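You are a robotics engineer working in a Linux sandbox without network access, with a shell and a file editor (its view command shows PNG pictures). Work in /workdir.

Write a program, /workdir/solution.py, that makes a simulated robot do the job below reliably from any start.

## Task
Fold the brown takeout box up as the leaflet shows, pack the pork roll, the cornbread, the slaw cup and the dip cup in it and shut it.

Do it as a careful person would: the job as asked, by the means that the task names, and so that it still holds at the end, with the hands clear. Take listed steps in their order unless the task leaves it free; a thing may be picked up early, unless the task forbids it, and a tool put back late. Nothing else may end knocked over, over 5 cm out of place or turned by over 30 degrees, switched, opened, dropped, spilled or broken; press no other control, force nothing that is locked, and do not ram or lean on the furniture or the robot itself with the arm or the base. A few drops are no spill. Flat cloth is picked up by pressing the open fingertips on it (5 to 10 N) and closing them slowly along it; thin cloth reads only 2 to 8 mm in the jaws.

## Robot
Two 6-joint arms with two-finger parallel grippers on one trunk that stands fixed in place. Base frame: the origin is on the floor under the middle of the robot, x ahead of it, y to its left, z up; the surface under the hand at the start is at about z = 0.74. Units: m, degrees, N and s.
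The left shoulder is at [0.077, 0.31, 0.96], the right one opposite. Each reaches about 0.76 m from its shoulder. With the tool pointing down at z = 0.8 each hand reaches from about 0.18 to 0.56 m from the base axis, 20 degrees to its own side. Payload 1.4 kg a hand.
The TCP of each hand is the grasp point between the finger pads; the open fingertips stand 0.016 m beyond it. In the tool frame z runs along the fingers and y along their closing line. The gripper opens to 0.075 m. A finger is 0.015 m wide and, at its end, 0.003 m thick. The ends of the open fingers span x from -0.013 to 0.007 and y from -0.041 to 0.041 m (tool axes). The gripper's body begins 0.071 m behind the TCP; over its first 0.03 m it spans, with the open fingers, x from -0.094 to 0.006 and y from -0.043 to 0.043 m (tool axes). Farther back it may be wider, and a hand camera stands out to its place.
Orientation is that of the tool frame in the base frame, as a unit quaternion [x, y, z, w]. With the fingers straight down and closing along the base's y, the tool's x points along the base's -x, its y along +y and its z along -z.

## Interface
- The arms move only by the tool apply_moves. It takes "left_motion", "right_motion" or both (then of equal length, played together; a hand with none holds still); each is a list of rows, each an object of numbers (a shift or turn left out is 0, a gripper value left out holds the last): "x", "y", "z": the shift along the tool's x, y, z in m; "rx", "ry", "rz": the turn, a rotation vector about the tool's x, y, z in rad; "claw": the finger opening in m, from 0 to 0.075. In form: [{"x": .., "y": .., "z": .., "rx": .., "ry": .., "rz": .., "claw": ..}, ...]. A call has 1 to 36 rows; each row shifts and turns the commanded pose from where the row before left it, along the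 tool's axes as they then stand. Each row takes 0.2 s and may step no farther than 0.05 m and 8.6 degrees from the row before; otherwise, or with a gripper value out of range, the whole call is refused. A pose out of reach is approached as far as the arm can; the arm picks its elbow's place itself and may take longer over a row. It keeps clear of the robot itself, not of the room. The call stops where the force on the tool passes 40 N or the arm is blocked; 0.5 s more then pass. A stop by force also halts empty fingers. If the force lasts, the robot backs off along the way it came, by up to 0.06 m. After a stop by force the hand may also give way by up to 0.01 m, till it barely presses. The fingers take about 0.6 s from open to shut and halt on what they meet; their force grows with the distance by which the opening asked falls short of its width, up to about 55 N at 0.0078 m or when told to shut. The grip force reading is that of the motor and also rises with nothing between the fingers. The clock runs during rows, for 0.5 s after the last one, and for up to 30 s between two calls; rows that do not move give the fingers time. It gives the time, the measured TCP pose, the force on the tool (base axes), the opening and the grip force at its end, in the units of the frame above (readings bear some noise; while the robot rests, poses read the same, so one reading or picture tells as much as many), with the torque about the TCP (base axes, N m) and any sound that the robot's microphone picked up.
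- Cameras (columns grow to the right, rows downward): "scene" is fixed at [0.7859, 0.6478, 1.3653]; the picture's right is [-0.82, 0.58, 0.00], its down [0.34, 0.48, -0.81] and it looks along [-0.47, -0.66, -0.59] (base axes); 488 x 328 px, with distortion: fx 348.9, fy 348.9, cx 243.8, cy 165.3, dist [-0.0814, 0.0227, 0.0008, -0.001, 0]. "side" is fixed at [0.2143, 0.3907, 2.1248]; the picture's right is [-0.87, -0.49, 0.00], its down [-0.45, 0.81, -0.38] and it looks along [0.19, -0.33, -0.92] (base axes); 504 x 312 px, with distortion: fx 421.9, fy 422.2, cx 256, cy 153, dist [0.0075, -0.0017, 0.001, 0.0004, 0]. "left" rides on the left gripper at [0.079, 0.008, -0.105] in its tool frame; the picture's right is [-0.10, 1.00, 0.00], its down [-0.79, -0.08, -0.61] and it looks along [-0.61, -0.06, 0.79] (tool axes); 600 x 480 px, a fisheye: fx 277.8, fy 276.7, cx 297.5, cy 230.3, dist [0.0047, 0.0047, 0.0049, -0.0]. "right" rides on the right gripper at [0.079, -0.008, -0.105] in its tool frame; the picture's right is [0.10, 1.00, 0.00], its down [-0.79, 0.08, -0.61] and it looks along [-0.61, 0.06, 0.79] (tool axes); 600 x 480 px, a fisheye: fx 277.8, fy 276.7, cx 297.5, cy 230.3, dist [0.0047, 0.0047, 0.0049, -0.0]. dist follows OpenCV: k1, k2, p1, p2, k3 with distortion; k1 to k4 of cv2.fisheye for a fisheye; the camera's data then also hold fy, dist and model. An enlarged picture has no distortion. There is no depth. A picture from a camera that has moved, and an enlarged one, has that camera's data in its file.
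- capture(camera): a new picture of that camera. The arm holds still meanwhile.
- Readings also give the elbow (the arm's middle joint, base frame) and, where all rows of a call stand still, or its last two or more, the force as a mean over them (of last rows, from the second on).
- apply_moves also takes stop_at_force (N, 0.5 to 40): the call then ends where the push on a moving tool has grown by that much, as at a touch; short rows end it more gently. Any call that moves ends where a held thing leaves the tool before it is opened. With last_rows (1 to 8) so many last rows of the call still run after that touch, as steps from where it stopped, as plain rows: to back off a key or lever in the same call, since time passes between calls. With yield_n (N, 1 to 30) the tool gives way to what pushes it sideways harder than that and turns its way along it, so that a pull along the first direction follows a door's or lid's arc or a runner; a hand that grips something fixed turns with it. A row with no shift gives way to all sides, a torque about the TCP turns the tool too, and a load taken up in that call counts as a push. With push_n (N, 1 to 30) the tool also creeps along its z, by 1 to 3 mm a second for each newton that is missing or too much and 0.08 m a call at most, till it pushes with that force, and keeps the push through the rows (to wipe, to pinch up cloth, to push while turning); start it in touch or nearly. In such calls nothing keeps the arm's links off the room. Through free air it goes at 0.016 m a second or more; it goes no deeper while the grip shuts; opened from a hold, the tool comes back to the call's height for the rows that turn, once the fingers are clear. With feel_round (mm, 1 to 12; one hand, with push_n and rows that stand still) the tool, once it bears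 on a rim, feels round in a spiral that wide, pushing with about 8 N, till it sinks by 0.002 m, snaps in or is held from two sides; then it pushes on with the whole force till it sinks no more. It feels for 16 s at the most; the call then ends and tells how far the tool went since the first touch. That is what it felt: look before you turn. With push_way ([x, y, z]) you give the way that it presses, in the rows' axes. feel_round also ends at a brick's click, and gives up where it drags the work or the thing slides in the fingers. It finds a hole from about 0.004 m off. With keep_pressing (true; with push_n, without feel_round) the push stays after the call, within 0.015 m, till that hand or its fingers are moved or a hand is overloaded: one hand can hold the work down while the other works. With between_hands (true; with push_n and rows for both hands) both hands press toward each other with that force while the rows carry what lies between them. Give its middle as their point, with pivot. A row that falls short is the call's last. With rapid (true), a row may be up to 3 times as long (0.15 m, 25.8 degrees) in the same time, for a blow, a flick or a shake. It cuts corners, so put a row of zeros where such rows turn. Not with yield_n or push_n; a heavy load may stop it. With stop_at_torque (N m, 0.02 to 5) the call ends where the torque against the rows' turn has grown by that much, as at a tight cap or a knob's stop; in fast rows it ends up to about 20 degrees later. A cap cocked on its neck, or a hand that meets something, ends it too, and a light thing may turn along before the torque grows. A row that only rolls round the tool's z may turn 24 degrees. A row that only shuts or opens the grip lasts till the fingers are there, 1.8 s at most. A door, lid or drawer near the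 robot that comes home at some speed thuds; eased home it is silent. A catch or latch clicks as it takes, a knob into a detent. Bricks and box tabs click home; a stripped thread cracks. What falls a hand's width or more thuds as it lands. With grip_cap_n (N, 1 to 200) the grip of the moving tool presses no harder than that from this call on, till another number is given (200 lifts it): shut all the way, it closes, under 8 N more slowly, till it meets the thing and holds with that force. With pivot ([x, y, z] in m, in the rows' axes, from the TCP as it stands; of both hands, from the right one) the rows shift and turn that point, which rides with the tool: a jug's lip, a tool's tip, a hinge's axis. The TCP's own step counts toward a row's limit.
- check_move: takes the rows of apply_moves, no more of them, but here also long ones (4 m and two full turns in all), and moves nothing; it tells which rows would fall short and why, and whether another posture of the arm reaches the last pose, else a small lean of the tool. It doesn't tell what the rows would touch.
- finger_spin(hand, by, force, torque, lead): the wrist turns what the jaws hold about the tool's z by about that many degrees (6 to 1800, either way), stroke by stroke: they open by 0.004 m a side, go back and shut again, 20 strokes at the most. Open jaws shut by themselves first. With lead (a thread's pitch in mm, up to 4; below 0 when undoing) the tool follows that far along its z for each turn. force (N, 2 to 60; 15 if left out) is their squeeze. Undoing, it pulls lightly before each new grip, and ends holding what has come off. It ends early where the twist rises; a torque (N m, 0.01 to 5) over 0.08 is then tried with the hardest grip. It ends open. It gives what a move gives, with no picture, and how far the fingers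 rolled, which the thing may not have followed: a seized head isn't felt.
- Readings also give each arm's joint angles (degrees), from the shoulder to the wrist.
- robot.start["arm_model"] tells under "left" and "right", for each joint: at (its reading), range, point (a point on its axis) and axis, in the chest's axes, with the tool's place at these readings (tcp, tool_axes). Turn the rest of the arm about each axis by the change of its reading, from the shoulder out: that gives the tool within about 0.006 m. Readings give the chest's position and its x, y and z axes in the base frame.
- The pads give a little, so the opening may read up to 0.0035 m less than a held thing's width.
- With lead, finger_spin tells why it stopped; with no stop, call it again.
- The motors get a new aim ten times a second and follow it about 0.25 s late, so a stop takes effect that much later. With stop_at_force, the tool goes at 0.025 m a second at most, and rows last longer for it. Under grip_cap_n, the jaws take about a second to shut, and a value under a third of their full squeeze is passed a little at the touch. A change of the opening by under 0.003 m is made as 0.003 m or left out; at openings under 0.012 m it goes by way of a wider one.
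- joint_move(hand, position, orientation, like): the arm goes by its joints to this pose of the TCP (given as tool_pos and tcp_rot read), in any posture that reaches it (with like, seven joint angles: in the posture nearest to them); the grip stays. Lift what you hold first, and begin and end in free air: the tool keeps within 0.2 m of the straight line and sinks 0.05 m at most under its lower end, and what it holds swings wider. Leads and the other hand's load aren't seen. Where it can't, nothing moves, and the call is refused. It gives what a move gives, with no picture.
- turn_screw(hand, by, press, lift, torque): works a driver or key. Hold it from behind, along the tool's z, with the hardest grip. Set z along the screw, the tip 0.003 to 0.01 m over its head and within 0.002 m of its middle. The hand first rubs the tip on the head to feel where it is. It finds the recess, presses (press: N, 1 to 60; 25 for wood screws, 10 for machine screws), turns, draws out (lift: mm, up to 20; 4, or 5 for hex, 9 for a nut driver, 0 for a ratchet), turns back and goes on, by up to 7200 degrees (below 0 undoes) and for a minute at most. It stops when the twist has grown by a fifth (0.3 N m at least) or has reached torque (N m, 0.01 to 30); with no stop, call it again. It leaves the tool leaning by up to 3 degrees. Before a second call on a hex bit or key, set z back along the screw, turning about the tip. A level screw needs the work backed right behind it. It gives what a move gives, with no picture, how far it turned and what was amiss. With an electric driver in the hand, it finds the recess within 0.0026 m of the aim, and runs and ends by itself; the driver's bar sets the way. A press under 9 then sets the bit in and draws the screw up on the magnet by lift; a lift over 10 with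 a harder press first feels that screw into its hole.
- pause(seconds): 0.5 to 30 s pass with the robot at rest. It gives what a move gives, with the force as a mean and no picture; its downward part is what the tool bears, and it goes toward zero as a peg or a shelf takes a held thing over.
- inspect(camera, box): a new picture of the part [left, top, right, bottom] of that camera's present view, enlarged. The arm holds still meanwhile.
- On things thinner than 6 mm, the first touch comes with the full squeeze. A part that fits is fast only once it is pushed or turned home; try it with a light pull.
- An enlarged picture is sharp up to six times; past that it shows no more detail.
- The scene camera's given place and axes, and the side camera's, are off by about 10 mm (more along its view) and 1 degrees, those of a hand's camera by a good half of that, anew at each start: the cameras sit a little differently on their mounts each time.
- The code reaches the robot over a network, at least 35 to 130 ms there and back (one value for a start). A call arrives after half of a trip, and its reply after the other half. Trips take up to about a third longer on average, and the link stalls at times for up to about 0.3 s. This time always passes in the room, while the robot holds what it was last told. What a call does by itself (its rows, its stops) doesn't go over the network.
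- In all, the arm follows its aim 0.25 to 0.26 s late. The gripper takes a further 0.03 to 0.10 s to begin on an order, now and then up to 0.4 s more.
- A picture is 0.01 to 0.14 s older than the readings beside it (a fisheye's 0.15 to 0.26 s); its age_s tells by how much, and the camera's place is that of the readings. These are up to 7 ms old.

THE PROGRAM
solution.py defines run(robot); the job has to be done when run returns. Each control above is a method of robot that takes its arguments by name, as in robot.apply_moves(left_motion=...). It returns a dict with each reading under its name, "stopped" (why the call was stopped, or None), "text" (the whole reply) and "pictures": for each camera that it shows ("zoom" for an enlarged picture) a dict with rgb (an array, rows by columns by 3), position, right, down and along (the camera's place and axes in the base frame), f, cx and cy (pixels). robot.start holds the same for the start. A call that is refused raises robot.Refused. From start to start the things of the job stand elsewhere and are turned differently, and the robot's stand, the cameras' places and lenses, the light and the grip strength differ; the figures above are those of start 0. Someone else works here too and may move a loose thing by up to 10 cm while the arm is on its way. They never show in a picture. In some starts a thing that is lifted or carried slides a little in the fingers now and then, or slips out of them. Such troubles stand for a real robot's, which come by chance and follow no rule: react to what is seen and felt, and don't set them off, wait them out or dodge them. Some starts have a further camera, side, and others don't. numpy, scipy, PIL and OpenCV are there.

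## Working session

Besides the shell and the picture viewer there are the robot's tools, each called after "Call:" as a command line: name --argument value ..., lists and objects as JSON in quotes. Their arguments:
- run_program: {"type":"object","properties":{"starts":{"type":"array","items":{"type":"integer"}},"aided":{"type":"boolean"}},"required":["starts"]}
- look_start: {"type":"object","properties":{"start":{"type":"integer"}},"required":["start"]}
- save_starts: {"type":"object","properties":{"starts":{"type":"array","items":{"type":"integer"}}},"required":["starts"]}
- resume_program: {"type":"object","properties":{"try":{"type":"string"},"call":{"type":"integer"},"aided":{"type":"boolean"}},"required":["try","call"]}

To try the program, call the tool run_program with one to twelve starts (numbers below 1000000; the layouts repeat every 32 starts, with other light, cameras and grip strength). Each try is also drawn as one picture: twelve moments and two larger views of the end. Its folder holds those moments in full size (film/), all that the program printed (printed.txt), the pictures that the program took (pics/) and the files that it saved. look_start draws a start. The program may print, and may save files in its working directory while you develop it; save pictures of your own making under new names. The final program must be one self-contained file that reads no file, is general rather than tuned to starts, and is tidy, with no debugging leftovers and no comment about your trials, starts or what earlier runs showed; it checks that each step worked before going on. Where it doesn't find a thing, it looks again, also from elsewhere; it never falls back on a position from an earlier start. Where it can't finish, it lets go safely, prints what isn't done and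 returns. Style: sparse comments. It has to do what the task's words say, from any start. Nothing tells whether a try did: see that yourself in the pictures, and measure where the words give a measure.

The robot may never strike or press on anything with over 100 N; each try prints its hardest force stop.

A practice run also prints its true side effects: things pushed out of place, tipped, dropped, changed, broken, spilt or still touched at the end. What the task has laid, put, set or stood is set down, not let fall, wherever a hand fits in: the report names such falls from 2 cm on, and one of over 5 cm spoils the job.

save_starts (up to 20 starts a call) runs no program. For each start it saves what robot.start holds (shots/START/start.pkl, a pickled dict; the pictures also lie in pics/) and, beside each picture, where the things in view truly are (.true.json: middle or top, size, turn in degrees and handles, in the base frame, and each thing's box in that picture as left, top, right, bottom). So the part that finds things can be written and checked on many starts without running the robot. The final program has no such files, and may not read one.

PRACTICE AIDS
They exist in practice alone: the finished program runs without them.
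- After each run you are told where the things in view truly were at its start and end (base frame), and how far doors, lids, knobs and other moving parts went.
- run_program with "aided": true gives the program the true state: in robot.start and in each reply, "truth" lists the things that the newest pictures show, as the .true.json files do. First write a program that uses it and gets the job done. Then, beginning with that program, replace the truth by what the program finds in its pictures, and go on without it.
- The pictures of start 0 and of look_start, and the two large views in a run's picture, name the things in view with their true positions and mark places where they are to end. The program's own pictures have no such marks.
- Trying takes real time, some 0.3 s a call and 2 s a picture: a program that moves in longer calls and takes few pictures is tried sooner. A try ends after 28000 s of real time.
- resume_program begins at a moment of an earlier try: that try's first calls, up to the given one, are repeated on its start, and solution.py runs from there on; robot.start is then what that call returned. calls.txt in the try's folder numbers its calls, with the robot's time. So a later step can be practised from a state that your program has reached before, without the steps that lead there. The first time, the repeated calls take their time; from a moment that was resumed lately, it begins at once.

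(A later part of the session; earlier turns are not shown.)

```bash
cd /workdir && wc -l src/* && ls runs | tail -5 && cat lg.sh && cat build.py
```

```text
   163 src/a_core.py
   351 src/b_model.py
   347 src/c_see.py
   228 src/d_arm.py
   730 src/e_plan.py
   199 src/f_cell.py
   388 src/g_hands.py
   213 src/h_job.py
  2619 total
088_start2
088_start3
088_start5
088_start7
088_start9
#!/bin/bash
# lg.sh run start : log without the bulky lines
grep -vE '^ (tips|misfit|fixed|table|blank|\[)' runs/$1_start$2/log.txt | cut -c1-${3:-200}
#!/usr/bin/env python3
# build.py dev [tail text from stdin] | final
import sys, glob, re
src = ''.join(open(f).read() for f in sorted(glob.glob('/workdir/src/?_*.py')))
def dev(tail=''): return src + open('/workdir/dbg/dbg.py').read() + tail
def final(): return ''.join(l for l in src.splitlines(True) if not l.rstrip().endswith('#D'))
if __name__ == '__main__':
    text = final() if sys.argv[1] == 'final' else dev(' '.join(sys.argv[2:]).replace('\\n', '\n') + '\n')
    compile(text, 'solution.py', 'exec')
    open('/workdir/solution.py', 'w').write(text); print(len(text.splitlines()), 'lines')
```

```bash
cd /workdir && cat src/e_plan.py
```

```text
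Option = namedtuple('Option', 'merit arm sweep R entry balls')
Pair = namedtuple('Pair', 'merit option spot grip')
Plan = namedtuple('Plan', 'merit arm how')
NO_PLAN = Plan(-np.inf, None, None)
CHAIN = 'front', 'top', 'inner'
WALLS, FRONT_EARS, BACK_EARS = ('near', 'far'), ('far front ear', 'near front ear'), ('far back ear', 'near back ear')
EARS = FRONT_EARS + BACK_EARS


def postures(name, tip, tilts=(0, 10, 20, 30, 40, 50), step=20):
    """Tool axes all round, as seen from the shoulder."""
    az = azimuth(tip - shoulder(name))
    grid = np.array([(a, t, r) for t in tilts for a in np.arange(-180, 180, 360 / max(1, round(t * 0.6))) for r in range(-180, 180, step)], float)
    return rz(az + grid[:, 0]) @ ry(-grid[:, 1]) @ rz(grid[:, 2] - grid[:, 0]) @ np.diag([-1.0, 1, -1])


def room(arm, q, box, things, touched=(), width=0.0):
    """Least distance from the arm to the table, the trunk, the things and the card that it isn't to touch."""
    C, r = arm.body(q, width)
    fingers, rest = (C[..., :FINGERS, :], r[:FINGERS]), (C[..., FINGERS:, :], r[FINGERS:])
    return np.min([slab_gap(*fingers, box.slabs(touched) + things), slab_gap(*rest, box.slabs() + things + TRUNK),
                   (C[..., 32:, 2] - r[32:]).min(-1) - TABLE - CARD], 0)


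def guarded(arm, q, width=0.0):
    """Room to the trunk as the robot's own guard reckons it from the asked angles."""
    return slab_gap(*coarse(*body(arm.name, q, width)), TRUNK) - 0.006


def cloud(arm, q, asked, width=0.0):
    """All the room that the arm takes at these joint angles, as one set of balls."""
    parts = [coarse(*arm.body(np.reshape(q, (-1, 6)), width)), coarse(*body(arm.name, np.reshape(asked, (-1, 6)), width))]
    centres = np.concatenate([part[0] for part in parts])
    return centres.reshape(-1, 3), np.tile(parts[0][1], len(centres))


def merit(lee, gap):
    return np.minimum(np.minimum(lee / 14, gap / 0.012), 1)


def rate(arm, moments, things):
    """Merit of each posture along moments of (tips, axes, force, box, panels that may be touched, opening)."""
    lee, angles = 99, []
    for tips, Rs, force, *_ in moments:
        q, left = arm.solve(tips, Rs)
        angles.append((q, loaded(arm.name, q, force)))
        lee = np.minimum(lee, np.minimum(left, slack(angles[-1][1]) + 3))
    gap = np.where(lee > 5, 1.0, -1.0)
    for (q, asked), (*_, box, touched, width) in zip(angles, moments):
        ok = gap > 0.002
        if ok.any():
            gap[ok] = np.min([gap[ok], room(arm, q[ok], box, things, touched, width), guarded(arm, asked[ok], width)], 0)
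    return merit(lee, gap)


def route(arm, q0, q1, box, things, other, width):
    """Joint angles along a free way from q0 to q1."""
    def margin(q):
        return np.min([room(arm, q, box, things, (), width) / 0.025, guarded(arm, q, width) / 0.015, slack(q) / 5,
                       ball_gap(*coarse(*body(arm.name, q, width)), *other) / 0.04, (arm.pose(q)[0][..., 2] - TABLE) / 0.03], 0)

    def along(corners, n):
        f = (np.arange(1, n + 1) / n)[:, None]
        legs = corners[..., :-1, None, :] * (1 - f) + corners[..., 1:, None, :] * f
        return legs.reshape(*corners.shape[:-2], -1, 6)

    def cost(corners):
        return np.abs(np.diff(corners, axis=-2) * [1.6, 1.6, 1.2, 1, 1, 1]).max(-1).sum(-1)

    need = min(1.0, 0.85 * margin(np.array([q0, q1])).min())
    best = -np.inf, None
    for spread in (0, 8, 16, 30):
        n = 120 if spread else 1
        shift = RANDOM.normal(size=(n, 1, 6)) * [0.7, 0.7, 0.7, 1.5, 1.5, 2] + [0, -0.8, 0, 0.8, 0, 0]
        vias = q0 + (q1 - q0) * np.sort(RANDOM.uniform(size=(n, 2, 1)), 1) + spread * (shift + 0.4 * RANDOM.normal(size=(n, 2, 6)))
        ways = np.concatenate([np.tile(q0, (n, 1, 1)), vias, np.tile(q1, (n, 1, 1))], 1)
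        ways = ways[np.argsort(cost(ways))]
        rough = margin(along(ways, 3)).min(-1)
        for i in np.argsort(-np.minimum(rough, need), kind='stable')[:8]:
            m = margin(along(ways[i], 14)).min()
            if m > best[0]:
                best = m, ways[i]
            if m >= need:
                return along(ways[i], 14)
    if best[0] < min(0.4, need - 0.2):
        raise Failed(f'no free way for the {arm.name} arm')
    return along(best[1], 14)


def thin(arm, way):
    """Poses along the way, one row apart."""
    tips, Rs = fk(arm.name, way)
    turn = np.degrees(np.arccos(np.clip((np.einsum('nij,nij->n', Rs[1:], Rs[:-1]) - 1) / 2, -1, 1)))
    done = np.r_[0, np.cumsum(np.maximum(norm(np.diff(tips, axis=0)) / 0.04, turn / 7.5) + 1e-9)]
    marks = np.linspace(0, done[-1], int(done[-1]) + 2)[1:]
    return list(zip(*arm.pose(np.stack([np.interp(marks, done, j) for j in way.T], 1))))


def finger_edges():
    depth = np.arange(0, 60, 2.0)
    half = np.interp(depth, (0, 28, 68), (2, 6.5, 23.5))
    return np.array([(x, s * h, -d) for d, h in zip(depth, half) for x in (6, -7 - 0.93 * d) for s in (1, -1)]) / 1000


EDGES = finger_edges()


def standoff(slab, P, away, Rs, edges=EDGES):
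    """How far from P the shut fingers must stand to just touch the slab."""
    middle, R, half = slab
    Q = np.moveaxis((P[..., None, :] - middle + edges @ np.swapaxes(Rs, -1, -2)) @ R, -1, 0)
    v = away @ R + 1e-9
    ends = [(-q / k - abs(h / k), -q / k + abs(h / k)) for q, k, h in zip(Q, v, half)]
    enter, leave = np.max([e[0] for e in ends], 0), np.min([e[1] for e in ends], 0)
    return np.where(leave > enter, leave, -0.03).max(-1)


class Touch:
    """One moment of a push on a panel's outer face, with a thrust toward its hinge."""

    def __init__(self, box, name, radius, along, force, thrust=0.0, width=0.0, lead=0.0):
        self.box, self.name, self.radius, self.width, self.thrust, self.lead = box, name, radius, width, thrust, lead
        O, M = box.hinge(name)
        self.P = O + M @ vec(radius, along, 0)
        self.away = unit(vec(*-M[:2, 2], max(-M[2, 2], 0)))
        self.force = M @ vec(-thrust, 0, force)
        self.turn = expm(unit(np.cross(UP, self.away)) * np.radians(lead))

    def level(self, Rs):
        return self.P + UP * np.maximum(0, TABLE + 0.0015 + lowest(Rs) - self.P[2])[..., None]

    def tips(self, Rs):
        P = self.level(Rs)
        return P + self.away * standoff(self.box.slab(self.name), P, self.away, Rs)[..., None]

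    def flaw(self, Rs, tips):
        """Loss of merit where the fingers bear too near the hinge or far above their tips."""
        further, P = self.box.bent({self.name: self.box.angles[self.name] + 12}), self.level(Rs)
        d = (tips - P) @ self.away
        if self.lead:
            high = d - standoff(self.box.slab(self.name), P, self.away, Rs, EDGES[:20])
            return (50 if self.name in EARS and self.box.angles[self.name] < 65 else 15) * high + 6 * np.abs(d)
        lever = (d - standoff(further.slab(self.name), P, self.away, Rs)) / np.radians(12)
        return 6 * np.abs(d) + (0 if self.thrust else np.maximum(0, 1 - lever / self.radius / 0.7))


class Sweep:
    """Shut fingers carry a panel through its touches."""

    def __init__(self, touches, touched=()):
        self.touches, self.touched = touches, touched or (touches[0].name,)

    def postures(self, hand, middle):
        return postures(hand, middle, (0, 10, 20, 30, 40))

    def options(self, arm, things, count):
        """The best unlike postures, each with the place to come from and the balls that the arm sweeps."""
        first, middle = self.touches[0], self.touches[len(self.touches) // 2].P
        Rs = self.postures(arm.name, middle)
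        Rs = Rs[arm.solve(middle, self.touches[len(self.touches) // 2].turn @ Rs)[1] > 3]
        if not len(Rs):
            return []
        axes = [t.turn @ Rs for t in self.touches]
        tips = [t.tips(R) for t, R in zip(self.touches, axes)]
        entry = tips[0] + first.away * 0.012 - axes[0][..., 2] * 0.045
        moments = [(entry, axes[0], ZERO, first.box, (), first.width), (tips[0] + first.away * 0.012, axes[0], ZERO, first.box, self.touched, first.width)]
        moments += [(tip, R, t.force, t.box, self.touched, t.width) for tip, R, t in zip(tips, axes, self.touches)]
        flaws = [t.flaw(R, tip) for tip, R, t in zip(tips, axes, self.touches)]
        score = rate(arm, moments, things) - np.max(flaws[1:], 0) - 0.1 * (1 + axes[0][:, 2, 2])
        out = []
        for i in np.argsort(-score):
            if score[i] < 0.2 or len(out) == count:
                break
            if all(np.trace(Rs[i].T @ o.R) < 2.8 for o in out):
                picks = [moments[k] for k in (0, 2, len(moments) // 2, -3, -1)]
                qs = [arm.joints(m[0][i], m[1][i]) for m in picks]
                out.append(Option(score[i], arm, self, Rs[i], entry[i], cloud(arm, qs[1::2], [loaded(arm.name, q, m[2]) for q, m in zip(qs, picks)])))
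        return out


def choices(arm, sweeps, things, count):
    return sorted((option for sweep in sweeps for option in sweep.options(arm, things, count)), key=lambda o: -o.merit)


class Straddle(Touch):
    """A touch by the inner one of the open fingers, with the other outside the front wall."""

    def outward(self, Rs):
        return Rs[..., 1] * np.sign(Rs[..., 1] @ -self.box.R[:, 1])[..., None] * self.width / 2

    def tips(self, Rs):
        return super().tips(Rs) + self.outward(Rs)

    def flaw(self, Rs, tips):
        return 0 * tips[:, 0]


class Saddle(Straddle):
    """The fingers astride the upright front wall, the inner tip that far inside it and below its top."""

    def __init__(self, box, along, inside, below, width, load):
        slope = np.degrees(np.arctan2(below + 0.005, inside - 0.005))
        super().__init__(box.bent({'front': 90, 'top': 80, 'inner': min(100, 10 + slope)}), 'inner', 0.03, along, 0, 0, width)
        O, M = self.box.hinge('front')
        self.P, self.force = O + M @ vec(span('front') - below, along, inside), -UP * load

    def tips(self, Rs):
        return self.P + UP * lowest(Rs)[..., None] + self.outward(Rs)


class Rollover(Sweep):
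    """One finger carries the front wall up and the inner wall over; the other closes on the wall from outside."""

    def __init__(self, box, along):
        now = [box.angles[n] for n in CHAIN]
        overlap = span('top') * sind(min(sum(now), 55))
        touches = []
        for front in [0] + [a for a in (8, 22, 38, 55, 72, 90) if a > now[0]]:
            state = np.maximum((front, 27, 4), now) if front else now
            radius = span('inner') - overlap / sind(min(sum(state), 55))
            touches.append(Straddle(box.bent(dict(zip(CHAIN, state))), 'inner', radius, along, 1.5 * (front > 0), 0.8, 0, 35))
        again = (((55, 22, 2), 32, 0, 0, 30), ((45, 22, 2), 20, 0, 0, 30), ((62, 24, 3), 20, 0, 1, 25), ((78, 26, 4), 21, 30, 2, 15), ((90, 35, 6), 23, 52, 3.5, 5))
        for state, radius, width, force, lead in again:
            touches.append(Straddle(box.bent(dict(zip(CHAIN, state))), 'inner', radius / 1000, along, force, 0, width / 1000, lead))
        if now[1] + now[2] > 100:
            touches = []
        sinking = ((27, -19, 52, 3), (32, -5, 46, 6), (32, 8, 38, 9), (30, 22, 35, 9), (29, 35, 34, 8))
        touches += [Saddle(box, along, inside / 1000, below / 1000, width / 1000, load) for inside, below, width, load in sinking]
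        self.clamp = Saddle(box, along, 0.0085, 0.035, 0.01, 0)
        super().__init__(touches, CHAIN + FRONT_EARS)

    def postures(self, hand, middle):
        yaw, roll, pitch = combos((-8, 0, 8, 172, 180, 188), (-8, 0, 8), np.arange(-40, 41, 8.0))
        return self.touches[0].box.R @ rx(roll) @ ry(pitch) @ rz(yaw) @ frame(-UP, vec(1, 0, 0))


class Grip:
    """One moment at which the fingers hold a panel by its faces and turn with it."""

    def __init__(self, box, name, spot, start, swivel):
        O, M = box.hinge(name)
        turn = M @ start.hinge(name)[1].T
        self.box, self.name, self.force, self.width = box, name, ZERO, 0.03 if box is start else 0.012
        self.P, self.away, self.turn = O + M @ spot, M[:, 0], expm(-swivel * (logm(turn) @ M[:, 2]) * M[:, 2]) @ turn

    def tips(self, Rs):
        return self.P + 0 * Rs[..., 0]

    def flaw(self, Rs, tips):
        return 0 * tips[:, 0]


class Haul(Sweep):
    def __init__(self, boxes, name, spot, touched, swivel):
        super().__init__([Grip(box, name, spot, boxes[0], swivel) for box in boxes], touched)
        self.spot = spot

    def postures(self, hand, middle):
        pitch, flip = combos(np.arange(-63, 64, 7.0), (1, -1))
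        first = self.touches[0]
        return first.box.hinge(first.name)[1] @ rz(pitch) @ frame(vec(-1, 0, 0), np.multiply.outer(flip, vec(0, 1, 0)))


def pin_options(arm, spots, boxes, things, load, pull):
    """Poses in which shut fingers can hold the card down: merit, tips, axes and balls."""
    Rs = [postures(arm.name, spot, step=30) for spot in spots]
    tips = np.concatenate([spot + UP * lowest(R)[:, None] for spot, R in zip(spots, Rs)])
    Rs = np.concatenate(Rs)
    force = pull - UP * load
    score = rate(arm, [(tips - Rs[..., 2] * 0.04, Rs, ZERO, boxes[0], (), 0)] + [(tips, Rs, force, b, (), 0) for b in boxes], things)
    tips, Rs, score = tips[score > 0.3], Rs[score > 0.3], score[score > 0.3]
    q = arm.joints(tips, Rs)
    asked = loaded(arm.name, q, force)
    lag = norm(fk(arm.name, asked)[0] - fk(arm.name, q)[0])
    score = score - 2 * lag - 20 * np.maximum(0, lag - 0.08)
    keep = np.argsort(-score)[:900]
    centres, radii = coarse(*body(arm.name, np.stack([q, asked], 1)[keep]))
    return score[keep], tips[keep], Rs[keep], centres, radii


def crowding(gap):
    return np.minimum(0, gap / 0.045 - 1) * 1.2


def plan_pair(arms, sweeps, spots, load, things):
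    """Plans, the best first, for one hand to sweep while the other holds the card down."""
    plans, best = [], -1
    touches = sweeps[0].touches
    boxes = [touches[k].box for k in (0, len(touches) // 2, -1)]
    pull = capped(-max((t.force * [1, 1, 0] for t in touches), key=norm), 0.45 * load)
    for arm in arms:
        options = [o for o in choices(arm, sweeps, things, 12)[:16] if o.merit > best] if best < 0.7 and spots else []
        if not options:
            continue
        held, tips, Rs, centres, radii = pin_options(arm.other, spots, boxes, things, load, pull)
        for option in options if len(held) else []:
            twist = np.max([np.abs(np.cross(t.P - tips, t.force)[:, 2]) for t in option.sweep.touches], 0)
            total = np.minimum(held, option.merit) + 0.2 * (held + option.merit - 2) - 0.6 * twist
            if total.max() < best - 0.1:
                continue
            bound = total + crowding(ball_gap(*bulk(centres[:, 1], radii), *bulk(*option.balls)))
            order, top = np.argsort(-bound), None
            for part in np.split(order[:240], range(20, min(240, len(order)), 20)):
                if top and bound[part[0]] < max(top.merit + 0.02, best - 0.1):
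                    break
                both = total[part] + crowding(ball_gap(centres[part], radii, *option.balls).min(-1))
< truncated lines 309-469 >
..._(self, box, along, force):
        super().__init__(box.bent({'back': 86, 'lid': 71}), 'back', 0.003, along, 0)
        self.force = force

    def flaw(self, Rs, tips):
        return 6 * np.abs((tips - self.P) @ self.away)


def plan_shut(arms, box, things):
    """One hand carries the lid over and then stands behind the box while the other tucks the flap in."""
    def clearest(options, clouds, tuck):
        scores = [option.merit + crowding(ball_gap(*balls, *tuck.balls)) for option, balls in zip(options, clouds)]
        return max(scores), options[np.argmax(scores)]

    best, forces = NO_PLAN, (ZERO, -UP * 8, -UP * 8 - box.R[:, 1] * 3)
    backing = [Sweep([Stop(box, along, force) for force in forces], ('back',) + BACK_EARS) for along in (-0.03, 0, 0.03)]
    for arm in arms:
        presses = choices(arm, [lid_sweep(box, along) for along in (-0.05, 0, 0.05)], things, 8) if best.merit < 0.7 else []
        tucks = choices(arm.other, [Tuck(box, along) for along in (-0.04, 0, 0.04)], things, 6) if presses else []
        stops = choices(arm, backing, things, 6) if tucks else []
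        ends = [arm.joints(o.sweep.touches[-1].tips(o.R), o.R) for o in presses]
        ends = [cloud(arm, q, q) for q in ends]
        for tuck in tucks if stops else []:
            (pressing, press), (stopping, stop) = clearest(presses, ends, tuck), clearest(stops, [o.balls for o in stops], tuck)
            total = min(tuck.merit, pressing, stopping) + 0.1 * (tuck.merit + pressing + stopping - 3)
            if total > best.merit:
                best = Plan(total, arm, (press, tuck, stop))
    return best


def ear_sweep(box, name, lead):
    side = np.sign(box.hinge(name)[1][2, 1])
    angles = np.linspace(box.angles[name] - 6, 150, 9)
    return Sweep([Touch(box.bent({name: a}), name, 0.044, -side * 0.012, np.interp(a - angles[0], (0, 30, 150), (0, 0.5, 0.8)), lead=lead) for a in angles])


def upright_sweep(box, name, along):
    angles = np.linspace(box.angles[name], 98, 4)
    return Sweep([Touch(box.bent({name: a}), name, 0.04, along, force) for a, force in zip(angles, (0, 1, 1.5, 2))])


def eared(box, wall):
    return any(box.angles[ear] > 40 for ear in EARS if wall in lineage(ear))


def pair_job(box, name):
    """The sweeps that would fold this panel, the spots at which the card can be held down meanwhile, and the force for that."""
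    def spots(xs, ys):
        return list(box.w(np.c_[(*combos(xs, ys, CARD),)]))

    if name in WALLS:
        sweep = upright_sweep if eared(box, name) else wall_sweep
        return [sweep(box, name, a) for a in (-0.03, 0, 0.03)], spots((-0.04, 0.04), (-0.17, -0.13, -0.06, 0, 0.13, 0.2)), 10
    if name in EARS:
        return [ear_sweep(box, name, lead) for lead in (12, 1)], spots((-0.05, 0.05), (-0.18, -0.12, -0.05, 0.05, 0.12, 0.2)), 8
    if name == 'top':
        return [Rollover(box, a) for a in (-0.02, 0, 0.02)], spots((-0.05, 0, 0.05), (0, 0.03, 0.06)), 10
    if name == 'back':
        boxes = [box] + [box.bent({'back': a, 'lid': a / 10}) for a in (10, 20, 32, 45, 58) if a > box.angles['back'] + 3]
        hauls = [Haul(boxes, wing, vec(0.028, side * a, 0), (wing,), 0.8) for wing, side in (('near wing', 1), ('far wing', -1)) for a in (-0.03, -0.01)]
        return hauls, spots((-0.05, -0.025, 0.025, 0.05), (0.01,)) + spots((-0.078, 0.078), (0.025,)), 10
    top, ys = (108, (0.17, 0.2, 0.23)) if name == 'flap' else (165, (0.17, 0.2, 0.23, 0.27))
    return [tuck_sweep(box, name, a, top) for a in (-0.02, 0, 0.02)], spots((-0.04, 0, 0.04), ys), 12


LOW, HIGH = 0.02, 0.075


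def stations(food, goal, turn):
    """The food at short steps along its way."""
    shares = np.linspace(0, 1, 3 + int(norm(goal.c - food.c) / 0.025))
    return [Food(food.name, *(food.c + (goal.c - food.c) * share)[:2], food.yaw + turn * share) for share in shares]


def heights(arm, stops, tip, R, box, things):
    """How high the food is carried at each stop: low wherever that is free."""
    q = arm.joints(np.array([at.w(tip) for at in stops]) + UP * LOW, np.array([at.R for at in stops]) @ R)
    free = slab_gap(np.array([at.balls()[0] for at in stops]) + UP * LOW, stops[0].balls()[1], box.slabs() + things) > 0.012
    free = np.r_[True, free & (room(arm, q, box, things, (), stops[0].loose) > 0.008), True]
    return np.where(free[:-2] & free[1:-1] & free[2:], LOW, HIGH)


def plan_carry(arms, food, goals, box, things):
    """The hand that best takes the food to one of the goals, with its grip in the food's frame, that goal and the turn on the way."""
    tips, Rs, flaws = food.grips()

    def merits(arm, at, kinds, width):
        P, Q = at.w(tips[:, kinds]).reshape(-1, 3), (at.R @ Rs[:, kinds]).reshape(-1, 3, 3)
        score = rate(arm, [(P + UP * z, Q, ZERO, box, (), width) for z in (0, 0.025, 0.05)], things).reshape(len(tips), -1)
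        return np.where(score > 0.3, score, -np.inf)

    best = NO_PLAN
    for arm in arms:
        take = merits(arm, food, slice(None), food.wide)
        kinds = [k for k in np.argsort(flaws - take.max(0))[:30] if take[:, k].max() - flaws[k] > best.merit]
        for rank, goal in enumerate(goals if kinds else []):
            turns = goal.yaw - food.yaw + food.turns() - food.turns()[:, None]
            swing = azimuth(goal.c - shoulder(arm.name)) - azimuth(food.c - shoulder(arm.name))
            both = np.minimum(take[:, None, kinds], merits(arm, goal, kinds, food.loose)) - flaws[kinds] - np.abs(wrap(turns - swing))[..., None] / 900 - rank / 40
            for i, j, k in zip(*np.unravel_index(np.argsort(-both, None)[:12], both.shape)):
                if both[i, j, k] <= best.merit:
                    break
                tip, R, turn = tips[i, kinds[k]], Rs[i, kinds[k]], swing + wrap(turns[i, j] - swing)
                stops = stations(food, goal, turn)
                P = np.array([at.w(tip) for at in stops]) + np.outer(heights(arm, stops, tip, R, box, things), UP)
                if rate(arm, [(P, np.array([at.R for at in stops]) @ R, ZERO, box, (), food.loose)], things).min() > 0.3:
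                    best = Plan(both[i, j, k], arm, (tip, R, goal, turn))
    return best


def in_view(arm, q, lens, P):
    """Which of the points the hand's camera sees past the hand."""
    eye, axes = arm.camera(q)
    uv = project(lens, (P - eye[:, None]) @ axes) - [lens['cx'], lens['cy']]
    return (norm(uv) < lens['f']) & (uv[..., 1] > 15 - lens['cy']) & (uv[..., 1] < np.maximum(10, np.abs(uv[..., 0]) - 110))


def plan_rest(arm, lens, target, box, things, eyes, other):
    """Where the arm can wait with its camera on the target, out of the fixed cameras' views and of the other arm's way."""
    x, y, z, roll = combos(np.arange(0.2, 0.56, 0.07), np.arange(-0.04, 0.6, 0.07) * SIDE[arm.name], (0.89, 0.95, 1.01, 1.07), np.arange(0, 360, 30))
    tips = np.c_[x, y, z]
    q, lee = arm.solve(tips, frame(target - tips, vec(1, 0.01, 0)) @ rz(roll) @ ry(8))
    q, tips, lee = q[lee > 6], tips[lee > 6], lee[lee > 6]
    P = np.r_[box.rim()[::12], target + hor(np.arange(0, 360, 30)) * 0.1]
    P = P[norm(P - target) < 0.2]
    centres, radii = bulk(*arm.body(q, WIDE, screen))
    score = merit(lee, np.minimum(room(arm, q, box, things, (), WIDE), guarded(arm, q, WIDE)) / 4) * 2 + 2 * crowding(ball_gap(centres, radii, *other) / 2.2)
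    for eye in eyes:
        offsets = centres - np.float32(eye)
        score -= 1.5 * (offsets @ np.float32(unit(P - eye).T) > np.sqrt(norm(offsets) ** 2 - radii ** 2)[..., None]).any(1).mean(1)
    score += in_view(arm, q, lens, P).mean(1) - 1.5 * np.abs(norm(tips - target) - 0.25) - np.abs(q - arm.q).max(1) / 400
    return q[np.argmax(score - 4 * np.maximum(0, 0.16 - SIDE[arm.name] * (tips - target)[:, 1]))]


def plan_views(arm, lens, box, things, count):
    """Unlike postures from which the hand's camera sees much of the blank's outline; from the first ones, card lies behind the fingertips."""
    qs = []
    for spot in box.w([(0, y, 0) for y in (-0.12, -0.04, 0.04, 0.12, 0.2)]):
        Rs = postures(arm.name, spot, (0, 15, 30, 45))
        for back in (0.13, 0.18, 0.24):
            q, lee = arm.solve(spot - Rs @ vec(RANDOM.uniform(-0.6, 0), 0, 1) * back, Rs)
            qs.append(q[lee > 10])
    q = np.concatenate(qs)
    q = q[in_view(arm, q, lens, box.contour(box.c + 100 * UP)[0][::4]).mean(1) > 0.45]
    q = q[(room(arm, q, box, things, (), WIDE) > 0.03) & (guarded(arm, q, WIDE) > 0.03)]
    if len(q) < count:
        raise Failed(f'the {arm.name} hand can\'t look at the blank')
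    (tip, R), eye = arm.pose(q), arm.camera(q)[0]
    rays = tip - eye + R[..., 1] * vec(-0.06, 0.06)[:, None, None]
    hits = np.abs(box.b(eye + rays * ((TABLE - eye[:, 2]) / rays[..., 2])[..., None]) - [0, 0.08, 0])
    backed = ((hits[..., 0] < np.where(hits[..., 1] < 0.2, 0.13, 0.08)) & (hits[..., 1] < 0.24)).sum(0)
    scaled, picks = q / [20, 20, 30, 40, 35, 60], []
    unlike = norm(scaled - scaled.mean(0))
    for k in range(count):
        picks.append(np.argmax(unlike + 10 * backed * (k < 3)))
        unlike = np.min([norm(scaled - scaled[i]) for i in picks], 0)
    tour = [arm.q]
    while picks:
        tour.append(q[picks.pop(np.argmin(np.abs(q[picks] - tour[-1]).max(1)))])
    return tour[1:]


# For each step: the oval of places that suit its hinge, the angle that a nip must give first, the angle that is enough, and where it comes to rest.
Step = namedtuple('Step', 'middle radii nip enough rest')
STEPS = {
    'near': Step((0.34, -0.05), (0.1, 0.22), 13, 84, 87),
    'far': Step((0.45, -0.08), (0.15, 0.22), 13, 84, 87),
    'far front ear': Step((0.43, 0.03), (0.1, 0.25), 0, 72, 85),
    'near front ear': Step((0.36, 0.05), (0.14, 0.22), 0, 72, 85),
    'far back ear': Step((0.43, -0.14), (0.14, 0.22), 0, 72, 85),
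    'near back ear': Step((0.36, -0.1), (0.085, 0.27), 0, 72, 85),
    'top': Step((0.42, 0.07), (0.11, 0.22), 21, 0, 81),
    'pack': Step((0.4, 0.02), (0.1, 0.15), 0, 0, 0),
    'far wing': Step((0.4, -0.14), (0.13, 0.17), 13, 90, 95),
    'near wing': Step((0.32, -0.08), (0.08, 0.17), 13, 90, 95),
    'flap': Step((0.36, -0.18), (0.11, 0.19), 13, 58, 66),
    'back': Step((0.35, -0.1), (0.11, 0.22), 0, 14, 18),
    'shut': Step((0.41, 0.07), (0.1, 0.17), 0, 0, 0),
}
LOCKED = {'front': 90, 'top': 81, 'inner': 98} | dict.fromkeys(FRONT_EARS, 90)


def outcome(step, box):
    """The angles that the step should leave; a wall's ears are bent back a little as it is creased."""
    if step in WALLS and not eared(box, step):
        return {step: STEPS[step].rest} | {ear: -13 for ear in EARS if step in lineage(ear)}
    return LOCKED if step == 'top' else {step: STEPS[step].rest} if step in PANELS else {}


def raised(box, step):
    return sum(box.angles[name] for name in (CHAIN[1:] if step == 'top' else [step]))


def flat(box, step):
    """Whether the step's panel lies too low for a finger to get under it."""
    return STEPS[step].nip > 0 and raised(box, step) < STEPS[step].nip


def claim(step, box):
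    """The slabs that the box, and the fingers that work on it, take up on the table."""
    if step not in PANELS or not STEPS[step].nip:
        return box.shape()
    O, M = box.bent({step: 0}).hinge(step)
    return box.shape() + [(O + M[:, 0] * span(step), M, vec(0.035, 0.04, 0.02))]


def site(step, box, poses, leaflet, table, foods):
    """For each pose of the box: how far it is from suiting the step, the room left to what can't be moved, and the room to each food."""
    origin, turns, places = box.moved((0, 0, 0)), np.float32(rz(-poses[:, 2])), np.float32(poses * [1, 1, 0])[:, None]
    rule, fixed = STEPS[step], leaflet.slabs()

    def placed(P):
        return np.float32(np.reshape(P, (-1, 3))) @ turns + places

    O, M = origin.bent({step: 0}).hinge(step) if step in PANELS else (origin.c, None)
    rim = origin.rim()[::4]
    moving = CARRIES[OWNER[::4], NAMES.index({'pack': 'front', 'shut': 'back'}.get(step, step))]
    raised = np.r_[rim[moving], rim[rim[:, 2] > TABLE + 0.04]] * [1, 1, 0] + UP * 0.82
    gaps = [slab_gap(placed(rim), 0.015, fixed), slab_gap(placed(O), 0.11 if rule.nip else 0.06, fixed), slab_gap(placed(raised), 0.01, TRUNK[:1]),
            table.inside(placed(origin.w(PANELS['base'][3]))).min(-1) + (0.02 if step == 'shut' else -0.005)]
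    if rule.nip:
        gaps.append(table.inside(placed(O + M[:, 0] * 0.071))[:, 0])
    rooms = [slab_gap((np.float32(food.balls()[0]) - places) @ turns.transpose(0, 2, 1), food.balls()[1], claim(step, origin)) for food in foods]
    far = np.hypot(norm((placed(O)[:, 0, :2] - rule.middle) / rule.radii), (step == 'shut') * wrap(poses[:, 2] - 175) / 40)
    return far, np.min(gaps, 0), np.reshape(rooms, (-1, len(poses)))


MOVE, ROOMY = 0.6, 0.022


def itinerary(steps, box, leaflet, table, foods):
    """Poses for the box, and for each step the box as it then stands and the cost of doing that step and the later ones from each pose."""
    yaws = np.r_[box.yaw, table.yaw + np.arange(-24, max(25, wrap(181 - table.yaw)), 8)]
    poses = np.r_[[box.pose], np.c_[(*combos(np.arange(0.25, 0.58, 0.02), np.arange(-0.33, 0.26, 0.02), yaws),)]]
    poses = poses[np.r_[True, site('pack', box, poses[1:], leaflet, table, [])[1] > -0.12]]
    boxes = [box]
    for step in steps[:-1]:
        boxes.append(boxes[-1].bent(outcome(step, boxes[-1])))
    costs, later = [], 0
    for k in reversed(range(len(steps))):
        far, gap, rooms = site(steps[k], boxes[k], poses, leaflet, table, foods if 'pack' in steps[k:] else [])
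        cost = later + far ** 2 * 0.5 + 10 * np.maximum(0, far - 0.9) + 200 * np.maximum(0, 0.008 - gap) + 0.5 * ramp(-rooms, -0.035, -ROOMY).sum(0)
        costs.insert(0, cost + np.abs(wrap(poses[:, 2] - table.yaw)) / 300 + 50 * (poses[:, 2] != box.yaw) * (not handles(boxes[k])))
        later = np.minimum(costs[0], costs[0].min() + MOVE)
    return poses, boxes, costs


def shelves(food, claimed, things, table):
    """Free places for the food within easy reach, the nearest first."""
    x, y, yaw = combos(np.arange(0.2, 0.72, 0.015), np.arange(-0.45, 0.6, 0.015), food.yaw + vec(0, 45, 90, 135) if food.long else food.yaw)
    places = np.c_[x, y, TABLE + 0 * x]
    centres, radii = food.balls()
    centres = np.float32(food.b(centres) @ rz(-yaw) + places[:, None])
    gap = np.min([table.inside(centres).min(-1) - 0.035, slab_gap(centres, radii, claimed) - ROOMY - 0.005, slab_gap(centres, radii, things) - 0.025,
                  slab_gap(centres, radii, TRUNK) - 0.06], 0)
    reach = np.min([norm((places - shoulder(name))[:, :2]) for name in SIDE], 0)
    cost = norm(places - food.c) + 3 * np.maximum(0, reach - 0.52) + 8 * np.maximum(0, 0.02 - gap) + np.abs(yaw - food.yaw) / 3000
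    found = []
    for i in np.argsort(cost):
        if gap[i] > 0 and len(found) < 6 and all(norm(places[i] - other.c) > 0.05 for other in found):
            found.append(Food(food.name, x[i], y[i], yaw[i]))
    return found
```

```bash
cd /workdir && sed -n 305,472p src/e_plan.py
```

```text
            for part in np.split(order[:240], range(20, min(240, len(order)), 20)):
                if top and bound[part[0]] < max(top.merit + 0.02, best - 0.1):
                    break
                both = total[part] + crowding(ball_gap(centres[part], radii, *option.balls).min(-1))
                k = np.argmax(both)
                if not top or both[k] > top.merit:
                    top = Pair(both[k], option, tips[part[k]], Rs[part[k]])
            plans.append(top)
            best = max(best, top.merit)
    return sorted(plans, key=lambda p: -p.merit)


class Bite:
    """One finger stands inside the crease while the other takes the panel from outside and rolls it up about the first."""

    def __init__(self, box, name, along, pitch, flip, top):
        O, self.M = box.bent({name: 0}).hinge(name)
        self.box, self.name, self.top, self.length = box, name, top, span(name)
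        self.behind = 0.009 if name == 'top' else 0.011
        self.foot = O + self.M @ vec(-self.behind, 0, CARD / 2) + np.multiply.outer(along, self.M[:, 1])
        self.stance = rx(pitch) @ frame(-UP, np.multiply.outer(flip, vec(0, 1, 0)))
        self.corner = np.where(pitch * flip < 0, 0.005, -0.006) * np.minimum(1, np.abs(pitch) / 5)

    def point(self, roll, width, lift=0.0, down=0.0, inward=0.0, share=0.0, twist=0.0, **more):
        R = self.M @ ry(-roll) @ self.stance
        across = self.M @ ry(-roll) @ vec(width / 2 + 0.001, 0, 0)
        corner = R[..., 0] * self.corner[..., None]
        force = self.M @ vec(-inward, 0, -down)
        torque = np.cross(corner + across * (2 * share - 1), force) - self.M[:, 1] * twist
        return Point(self.foot + UP * lift + across - corner, R, force, torque, **more)

    def slip(self, arm, roll):
        """How far the inner finger stands from its place."""
        return (arm.pos - self.point(roll, arm.width).tip) * [1, 1, 0]

    def width(self, roll, angle):
        return self.behind * cosd(roll) + self.length * max(0, cosd(angle - roll)) + CARD / 2

    def moments(self):
        box, name, angle = self.box, self.name, self.box.angles[self.name]
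        poses = [(-2, WIDE, 0.02 + self.length * sind(angle), 0), (-2, WIDE, 0, 12), (0, self.width(0, 90), 0, 12),
                 (self.top / 2, 0.06, 0, 12), (self.top, WIDE, 0, 10), (self.top, self.width(self.top, 130), 0, 12)]
        return [(*self.point(*pose)[:3], box, [name] + [n for n in PANELS if PANELS[n][0] == name], pose[1]) for pose in poses]


def plan_bite(arms, box, name, things):
    along, pitch, flip = combos(vec(-1, 0, 1) * (0.04 if name in WALLS else 0.02), np.arange(-40, 41, 8.0), (1, -1))
    best = NO_PLAN
    for arm in arms:
        for top in (40, 34, 28):
            score = rate(arm, Bite(box, name, along, pitch, flip, top).moments(), things) - np.abs(pitch) / 150 - np.abs(along) + top / 50 - 0.8
            i = np.argmax(score)
            if score[i] > best.merit:
                best = Plan(score[i], arm, Bite(box, name, along[i], pitch[i], flip[i], top))
    return best


def between(box, goal, share):
    return Box(*(box.c + (goal.c - box.c) * share)[:2], box.yaw + wrap(goal.yaw - box.yaw) * share, box.angles)


DRAG = 7


def plan_drag(arms, box, goal, table, things):
    """The hand, and the spot and axes in the box's frame, with which the open fingers can drag the card to the goal."""
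    yaw, pitch = combos(np.arange(0, 360, 15.0), np.arange(-40, 41, 10.0))
    stances = rz(yaw) @ ry(pitch) @ frame(-UP, vec(1, 0, 0))
    spots = [vec(0, y, CARD) for y in (0, 0.05, 0.12, 0.2) if min(table.inside(b.w(0, y, 0)) for b in (box, goal)) > 0.05]
    best = NO_PLAN
    for arm in arms:
        for spot in spots:
            force = (unit(goal.c - box.c) * 0.55 - UP) * DRAG
            moments = []
            for share, lift, f in ((0, 0.05, ZERO), (0, 0, force), (0.5, 0, force), (1, 0, force), (1, 0.05, ZERO)):
                b = between(box, goal, share)
                moments.append((b.w(spot) + UP * (lift + lowest(b.R @ stances))[:, None], b.R @ stances, f, b, (), WIDE))
            score = rate(arm, moments, things) - np.abs(pitch) / 200 - norm(spot[:2] - vec(0, 0.05))
            i = np.argmax(score)
            if score[i] > best.merit:
                best = Plan(score[i], arm, (spot, stances[i]))
    return best


def handles(box):
    """The walls by which the box can be held."""
    return ['front'] if box.angles['front'] > 80 else [wall for wall in WALLS if box.angles[wall] > 65]


def plan_haul(arms, box, goal, things):
    """How a hand can pull the box to the goal by one of its walls."""
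    boxes = [between(box, goal, share) for share in np.linspace(0, 1, 5)]
    hauls = [Haul(boxes, wall, vec(0.028, along, CARD * (wall == 'front')), CHAIN + FRONT_EARS if wall == 'front' else (wall,), 0)
             for wall in handles(box) for along in (0, 0.025, -0.025)]
    plans = [Plan(o.merit - abs(o.sweep.spot[1]) * 6, arm, o) for arm in arms for o in choices(arm, hauls, things, 1)]
    return max(plans, key=lambda p: p.merit, default=NO_PLAN)


def wall_sweep(box, name, along, press=16):
    start, length = box.angles[name], span(name)
    angles = np.linspace(start, 136, max(4, int((136 - start) / 14)))
    touches = [Touch(box.bent({name: a}), name, length - np.interp(a, (15, 25, 45, 100, 125), (0.05, 0.032, 0.019, 0.015, 0.01)), along,
                     np.interp(a - start, (0, 15, 100), (0.5, 1.2, 2.5)), np.interp(a, (30, 65), (3, 0))) for a in angles]
    return Sweep(touches + [Touch(box.bent({name: 146}), name, length - 0.01, along, press)])


def tuck_sweep(box, name, along, top):
    start, length = box.angles[name], span(name)
    angles = np.r_[np.arange(start, 55, 12), np.linspace(max(65, start), top, int((top - 35) / 17))]
    return Sweep([Touch(box.bent({name: a}), name, length - np.interp(a, (15, 25, 45, 100), (0.042, 0.03, 0.017, 0.013)), along,
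                        np.interp(a - start, (0, 15, 100), (0.5, 1.2, 3.5)), np.interp(a, (30, 65), (4.5, 0))) for a in angles])


def lid_touch(box, back, lid, along):
    total = back + lid
    radius = span('lid') - 0.025 / sind(np.clip(total, 20, 65)) - np.interp(lid, (20, 66), (0, 0.035))
    return Touch(box.bent({'back': back, 'lid': lid}), 'lid', radius, along, 1, np.interp(total, (100, 130), (0, -0.5)), lead=np.interp(total, (60, 110), (25, 0.1)))


def lid_sweep(box, along):
    now = box.angles['back'], box.angles['lid']
    states = [now] + [(a, max(now[1], a / 10)) for a in [*np.arange(now[0] + 12, 84, 13), 89]] + [(90, a) for a in (25, 40, 55) if a > now[1] + 4] + [(90, 67)]
    return Sweep([lid_touch(box, *state, along) for state in states], ('lid', 'flap'))


class Cage:
    """One of the open fingers on the lid, that far behind its front edge, and the other before the flap."""

    def __init__(self, box, along, behind, slant, width, push=0.0, press=0.0):
        O, M = box.bent({'flap': 0}).hinge('flap')
        self.box, self.name, self.width, self.thrust = box, 'flap', width, 0
        self.P = O + M @ vec(sind(slant) * width / 2 - behind, along, cosd(slant) * width / 2 - CARD / 2)
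        self.away, self.force, self.inward = -M[:, 2], M @ vec(-push, 0, press), -M[:, 0]
        self.turn = M @ ry(slant - 90)

    def tips(self, Rs):
        return self.P - self.turn[:, 2] * jut(Rs, self.turn[:, 2])[..., None]

    def flaw(self, Rs, tips):
        return 0 * tips[:, 0]


class Tuck(Sweep):
    def __init__(self, box, along):
        rest, width = box.angles['flap'], 0.054

        def cage(back, lid, flap, spare, push, press=0.0):
            slant = np.degrees(np.arccos((0.029 * sind(flap) + CARD / 2) / width))
            behind = width * sind(slant) - 0.029 * cosd(flap) - CARD / 2 - spare
            return Cage(box.bent({'back': back, 'lid': lid + 90 - back, 'flap': flap}), along, behind, slant, width, push, press)

        touches = [cage(90, 67, rest, 0.005, 0), cage(86, 67, rest, 0.001, 0, 0.3)]
        touches += [cage(86, 67, rest + (108 - rest) * f, 0, 4 * f) for f in (0.35, 0.7, 1)] + [cage(86, lid, 108, 0, 4, 0.5) for lid in (72, 78)]
        touches += [Cage(box.bent({'back': 88, 'lid': lid + 2, 'flap': 93}), along, 0.045, lid + 5, WIDE, 0, press) for lid, press in ((79, 1), (84, 3), (91, 7))]
        super().__init__(touches, ('flap', 'lid') + CHAIN)

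    def postures(self, hand, middle):
        pitch, flip = combos(np.arange(-40, 41, 8.0), (1, -1))
        return rx(pitch) @ frame(UP, np.multiply.outer(flip, vec(0, 1, 0)))


class Stop(Touch):
    """Shut fingers pressed on the table against the foot of the back wall."""

    def __init__(self, box, along, force):
        super().__init__(box.bent({'back': 86, 'lid': 71}), 'back', 0.003, along, 0)
        self.force = force
```

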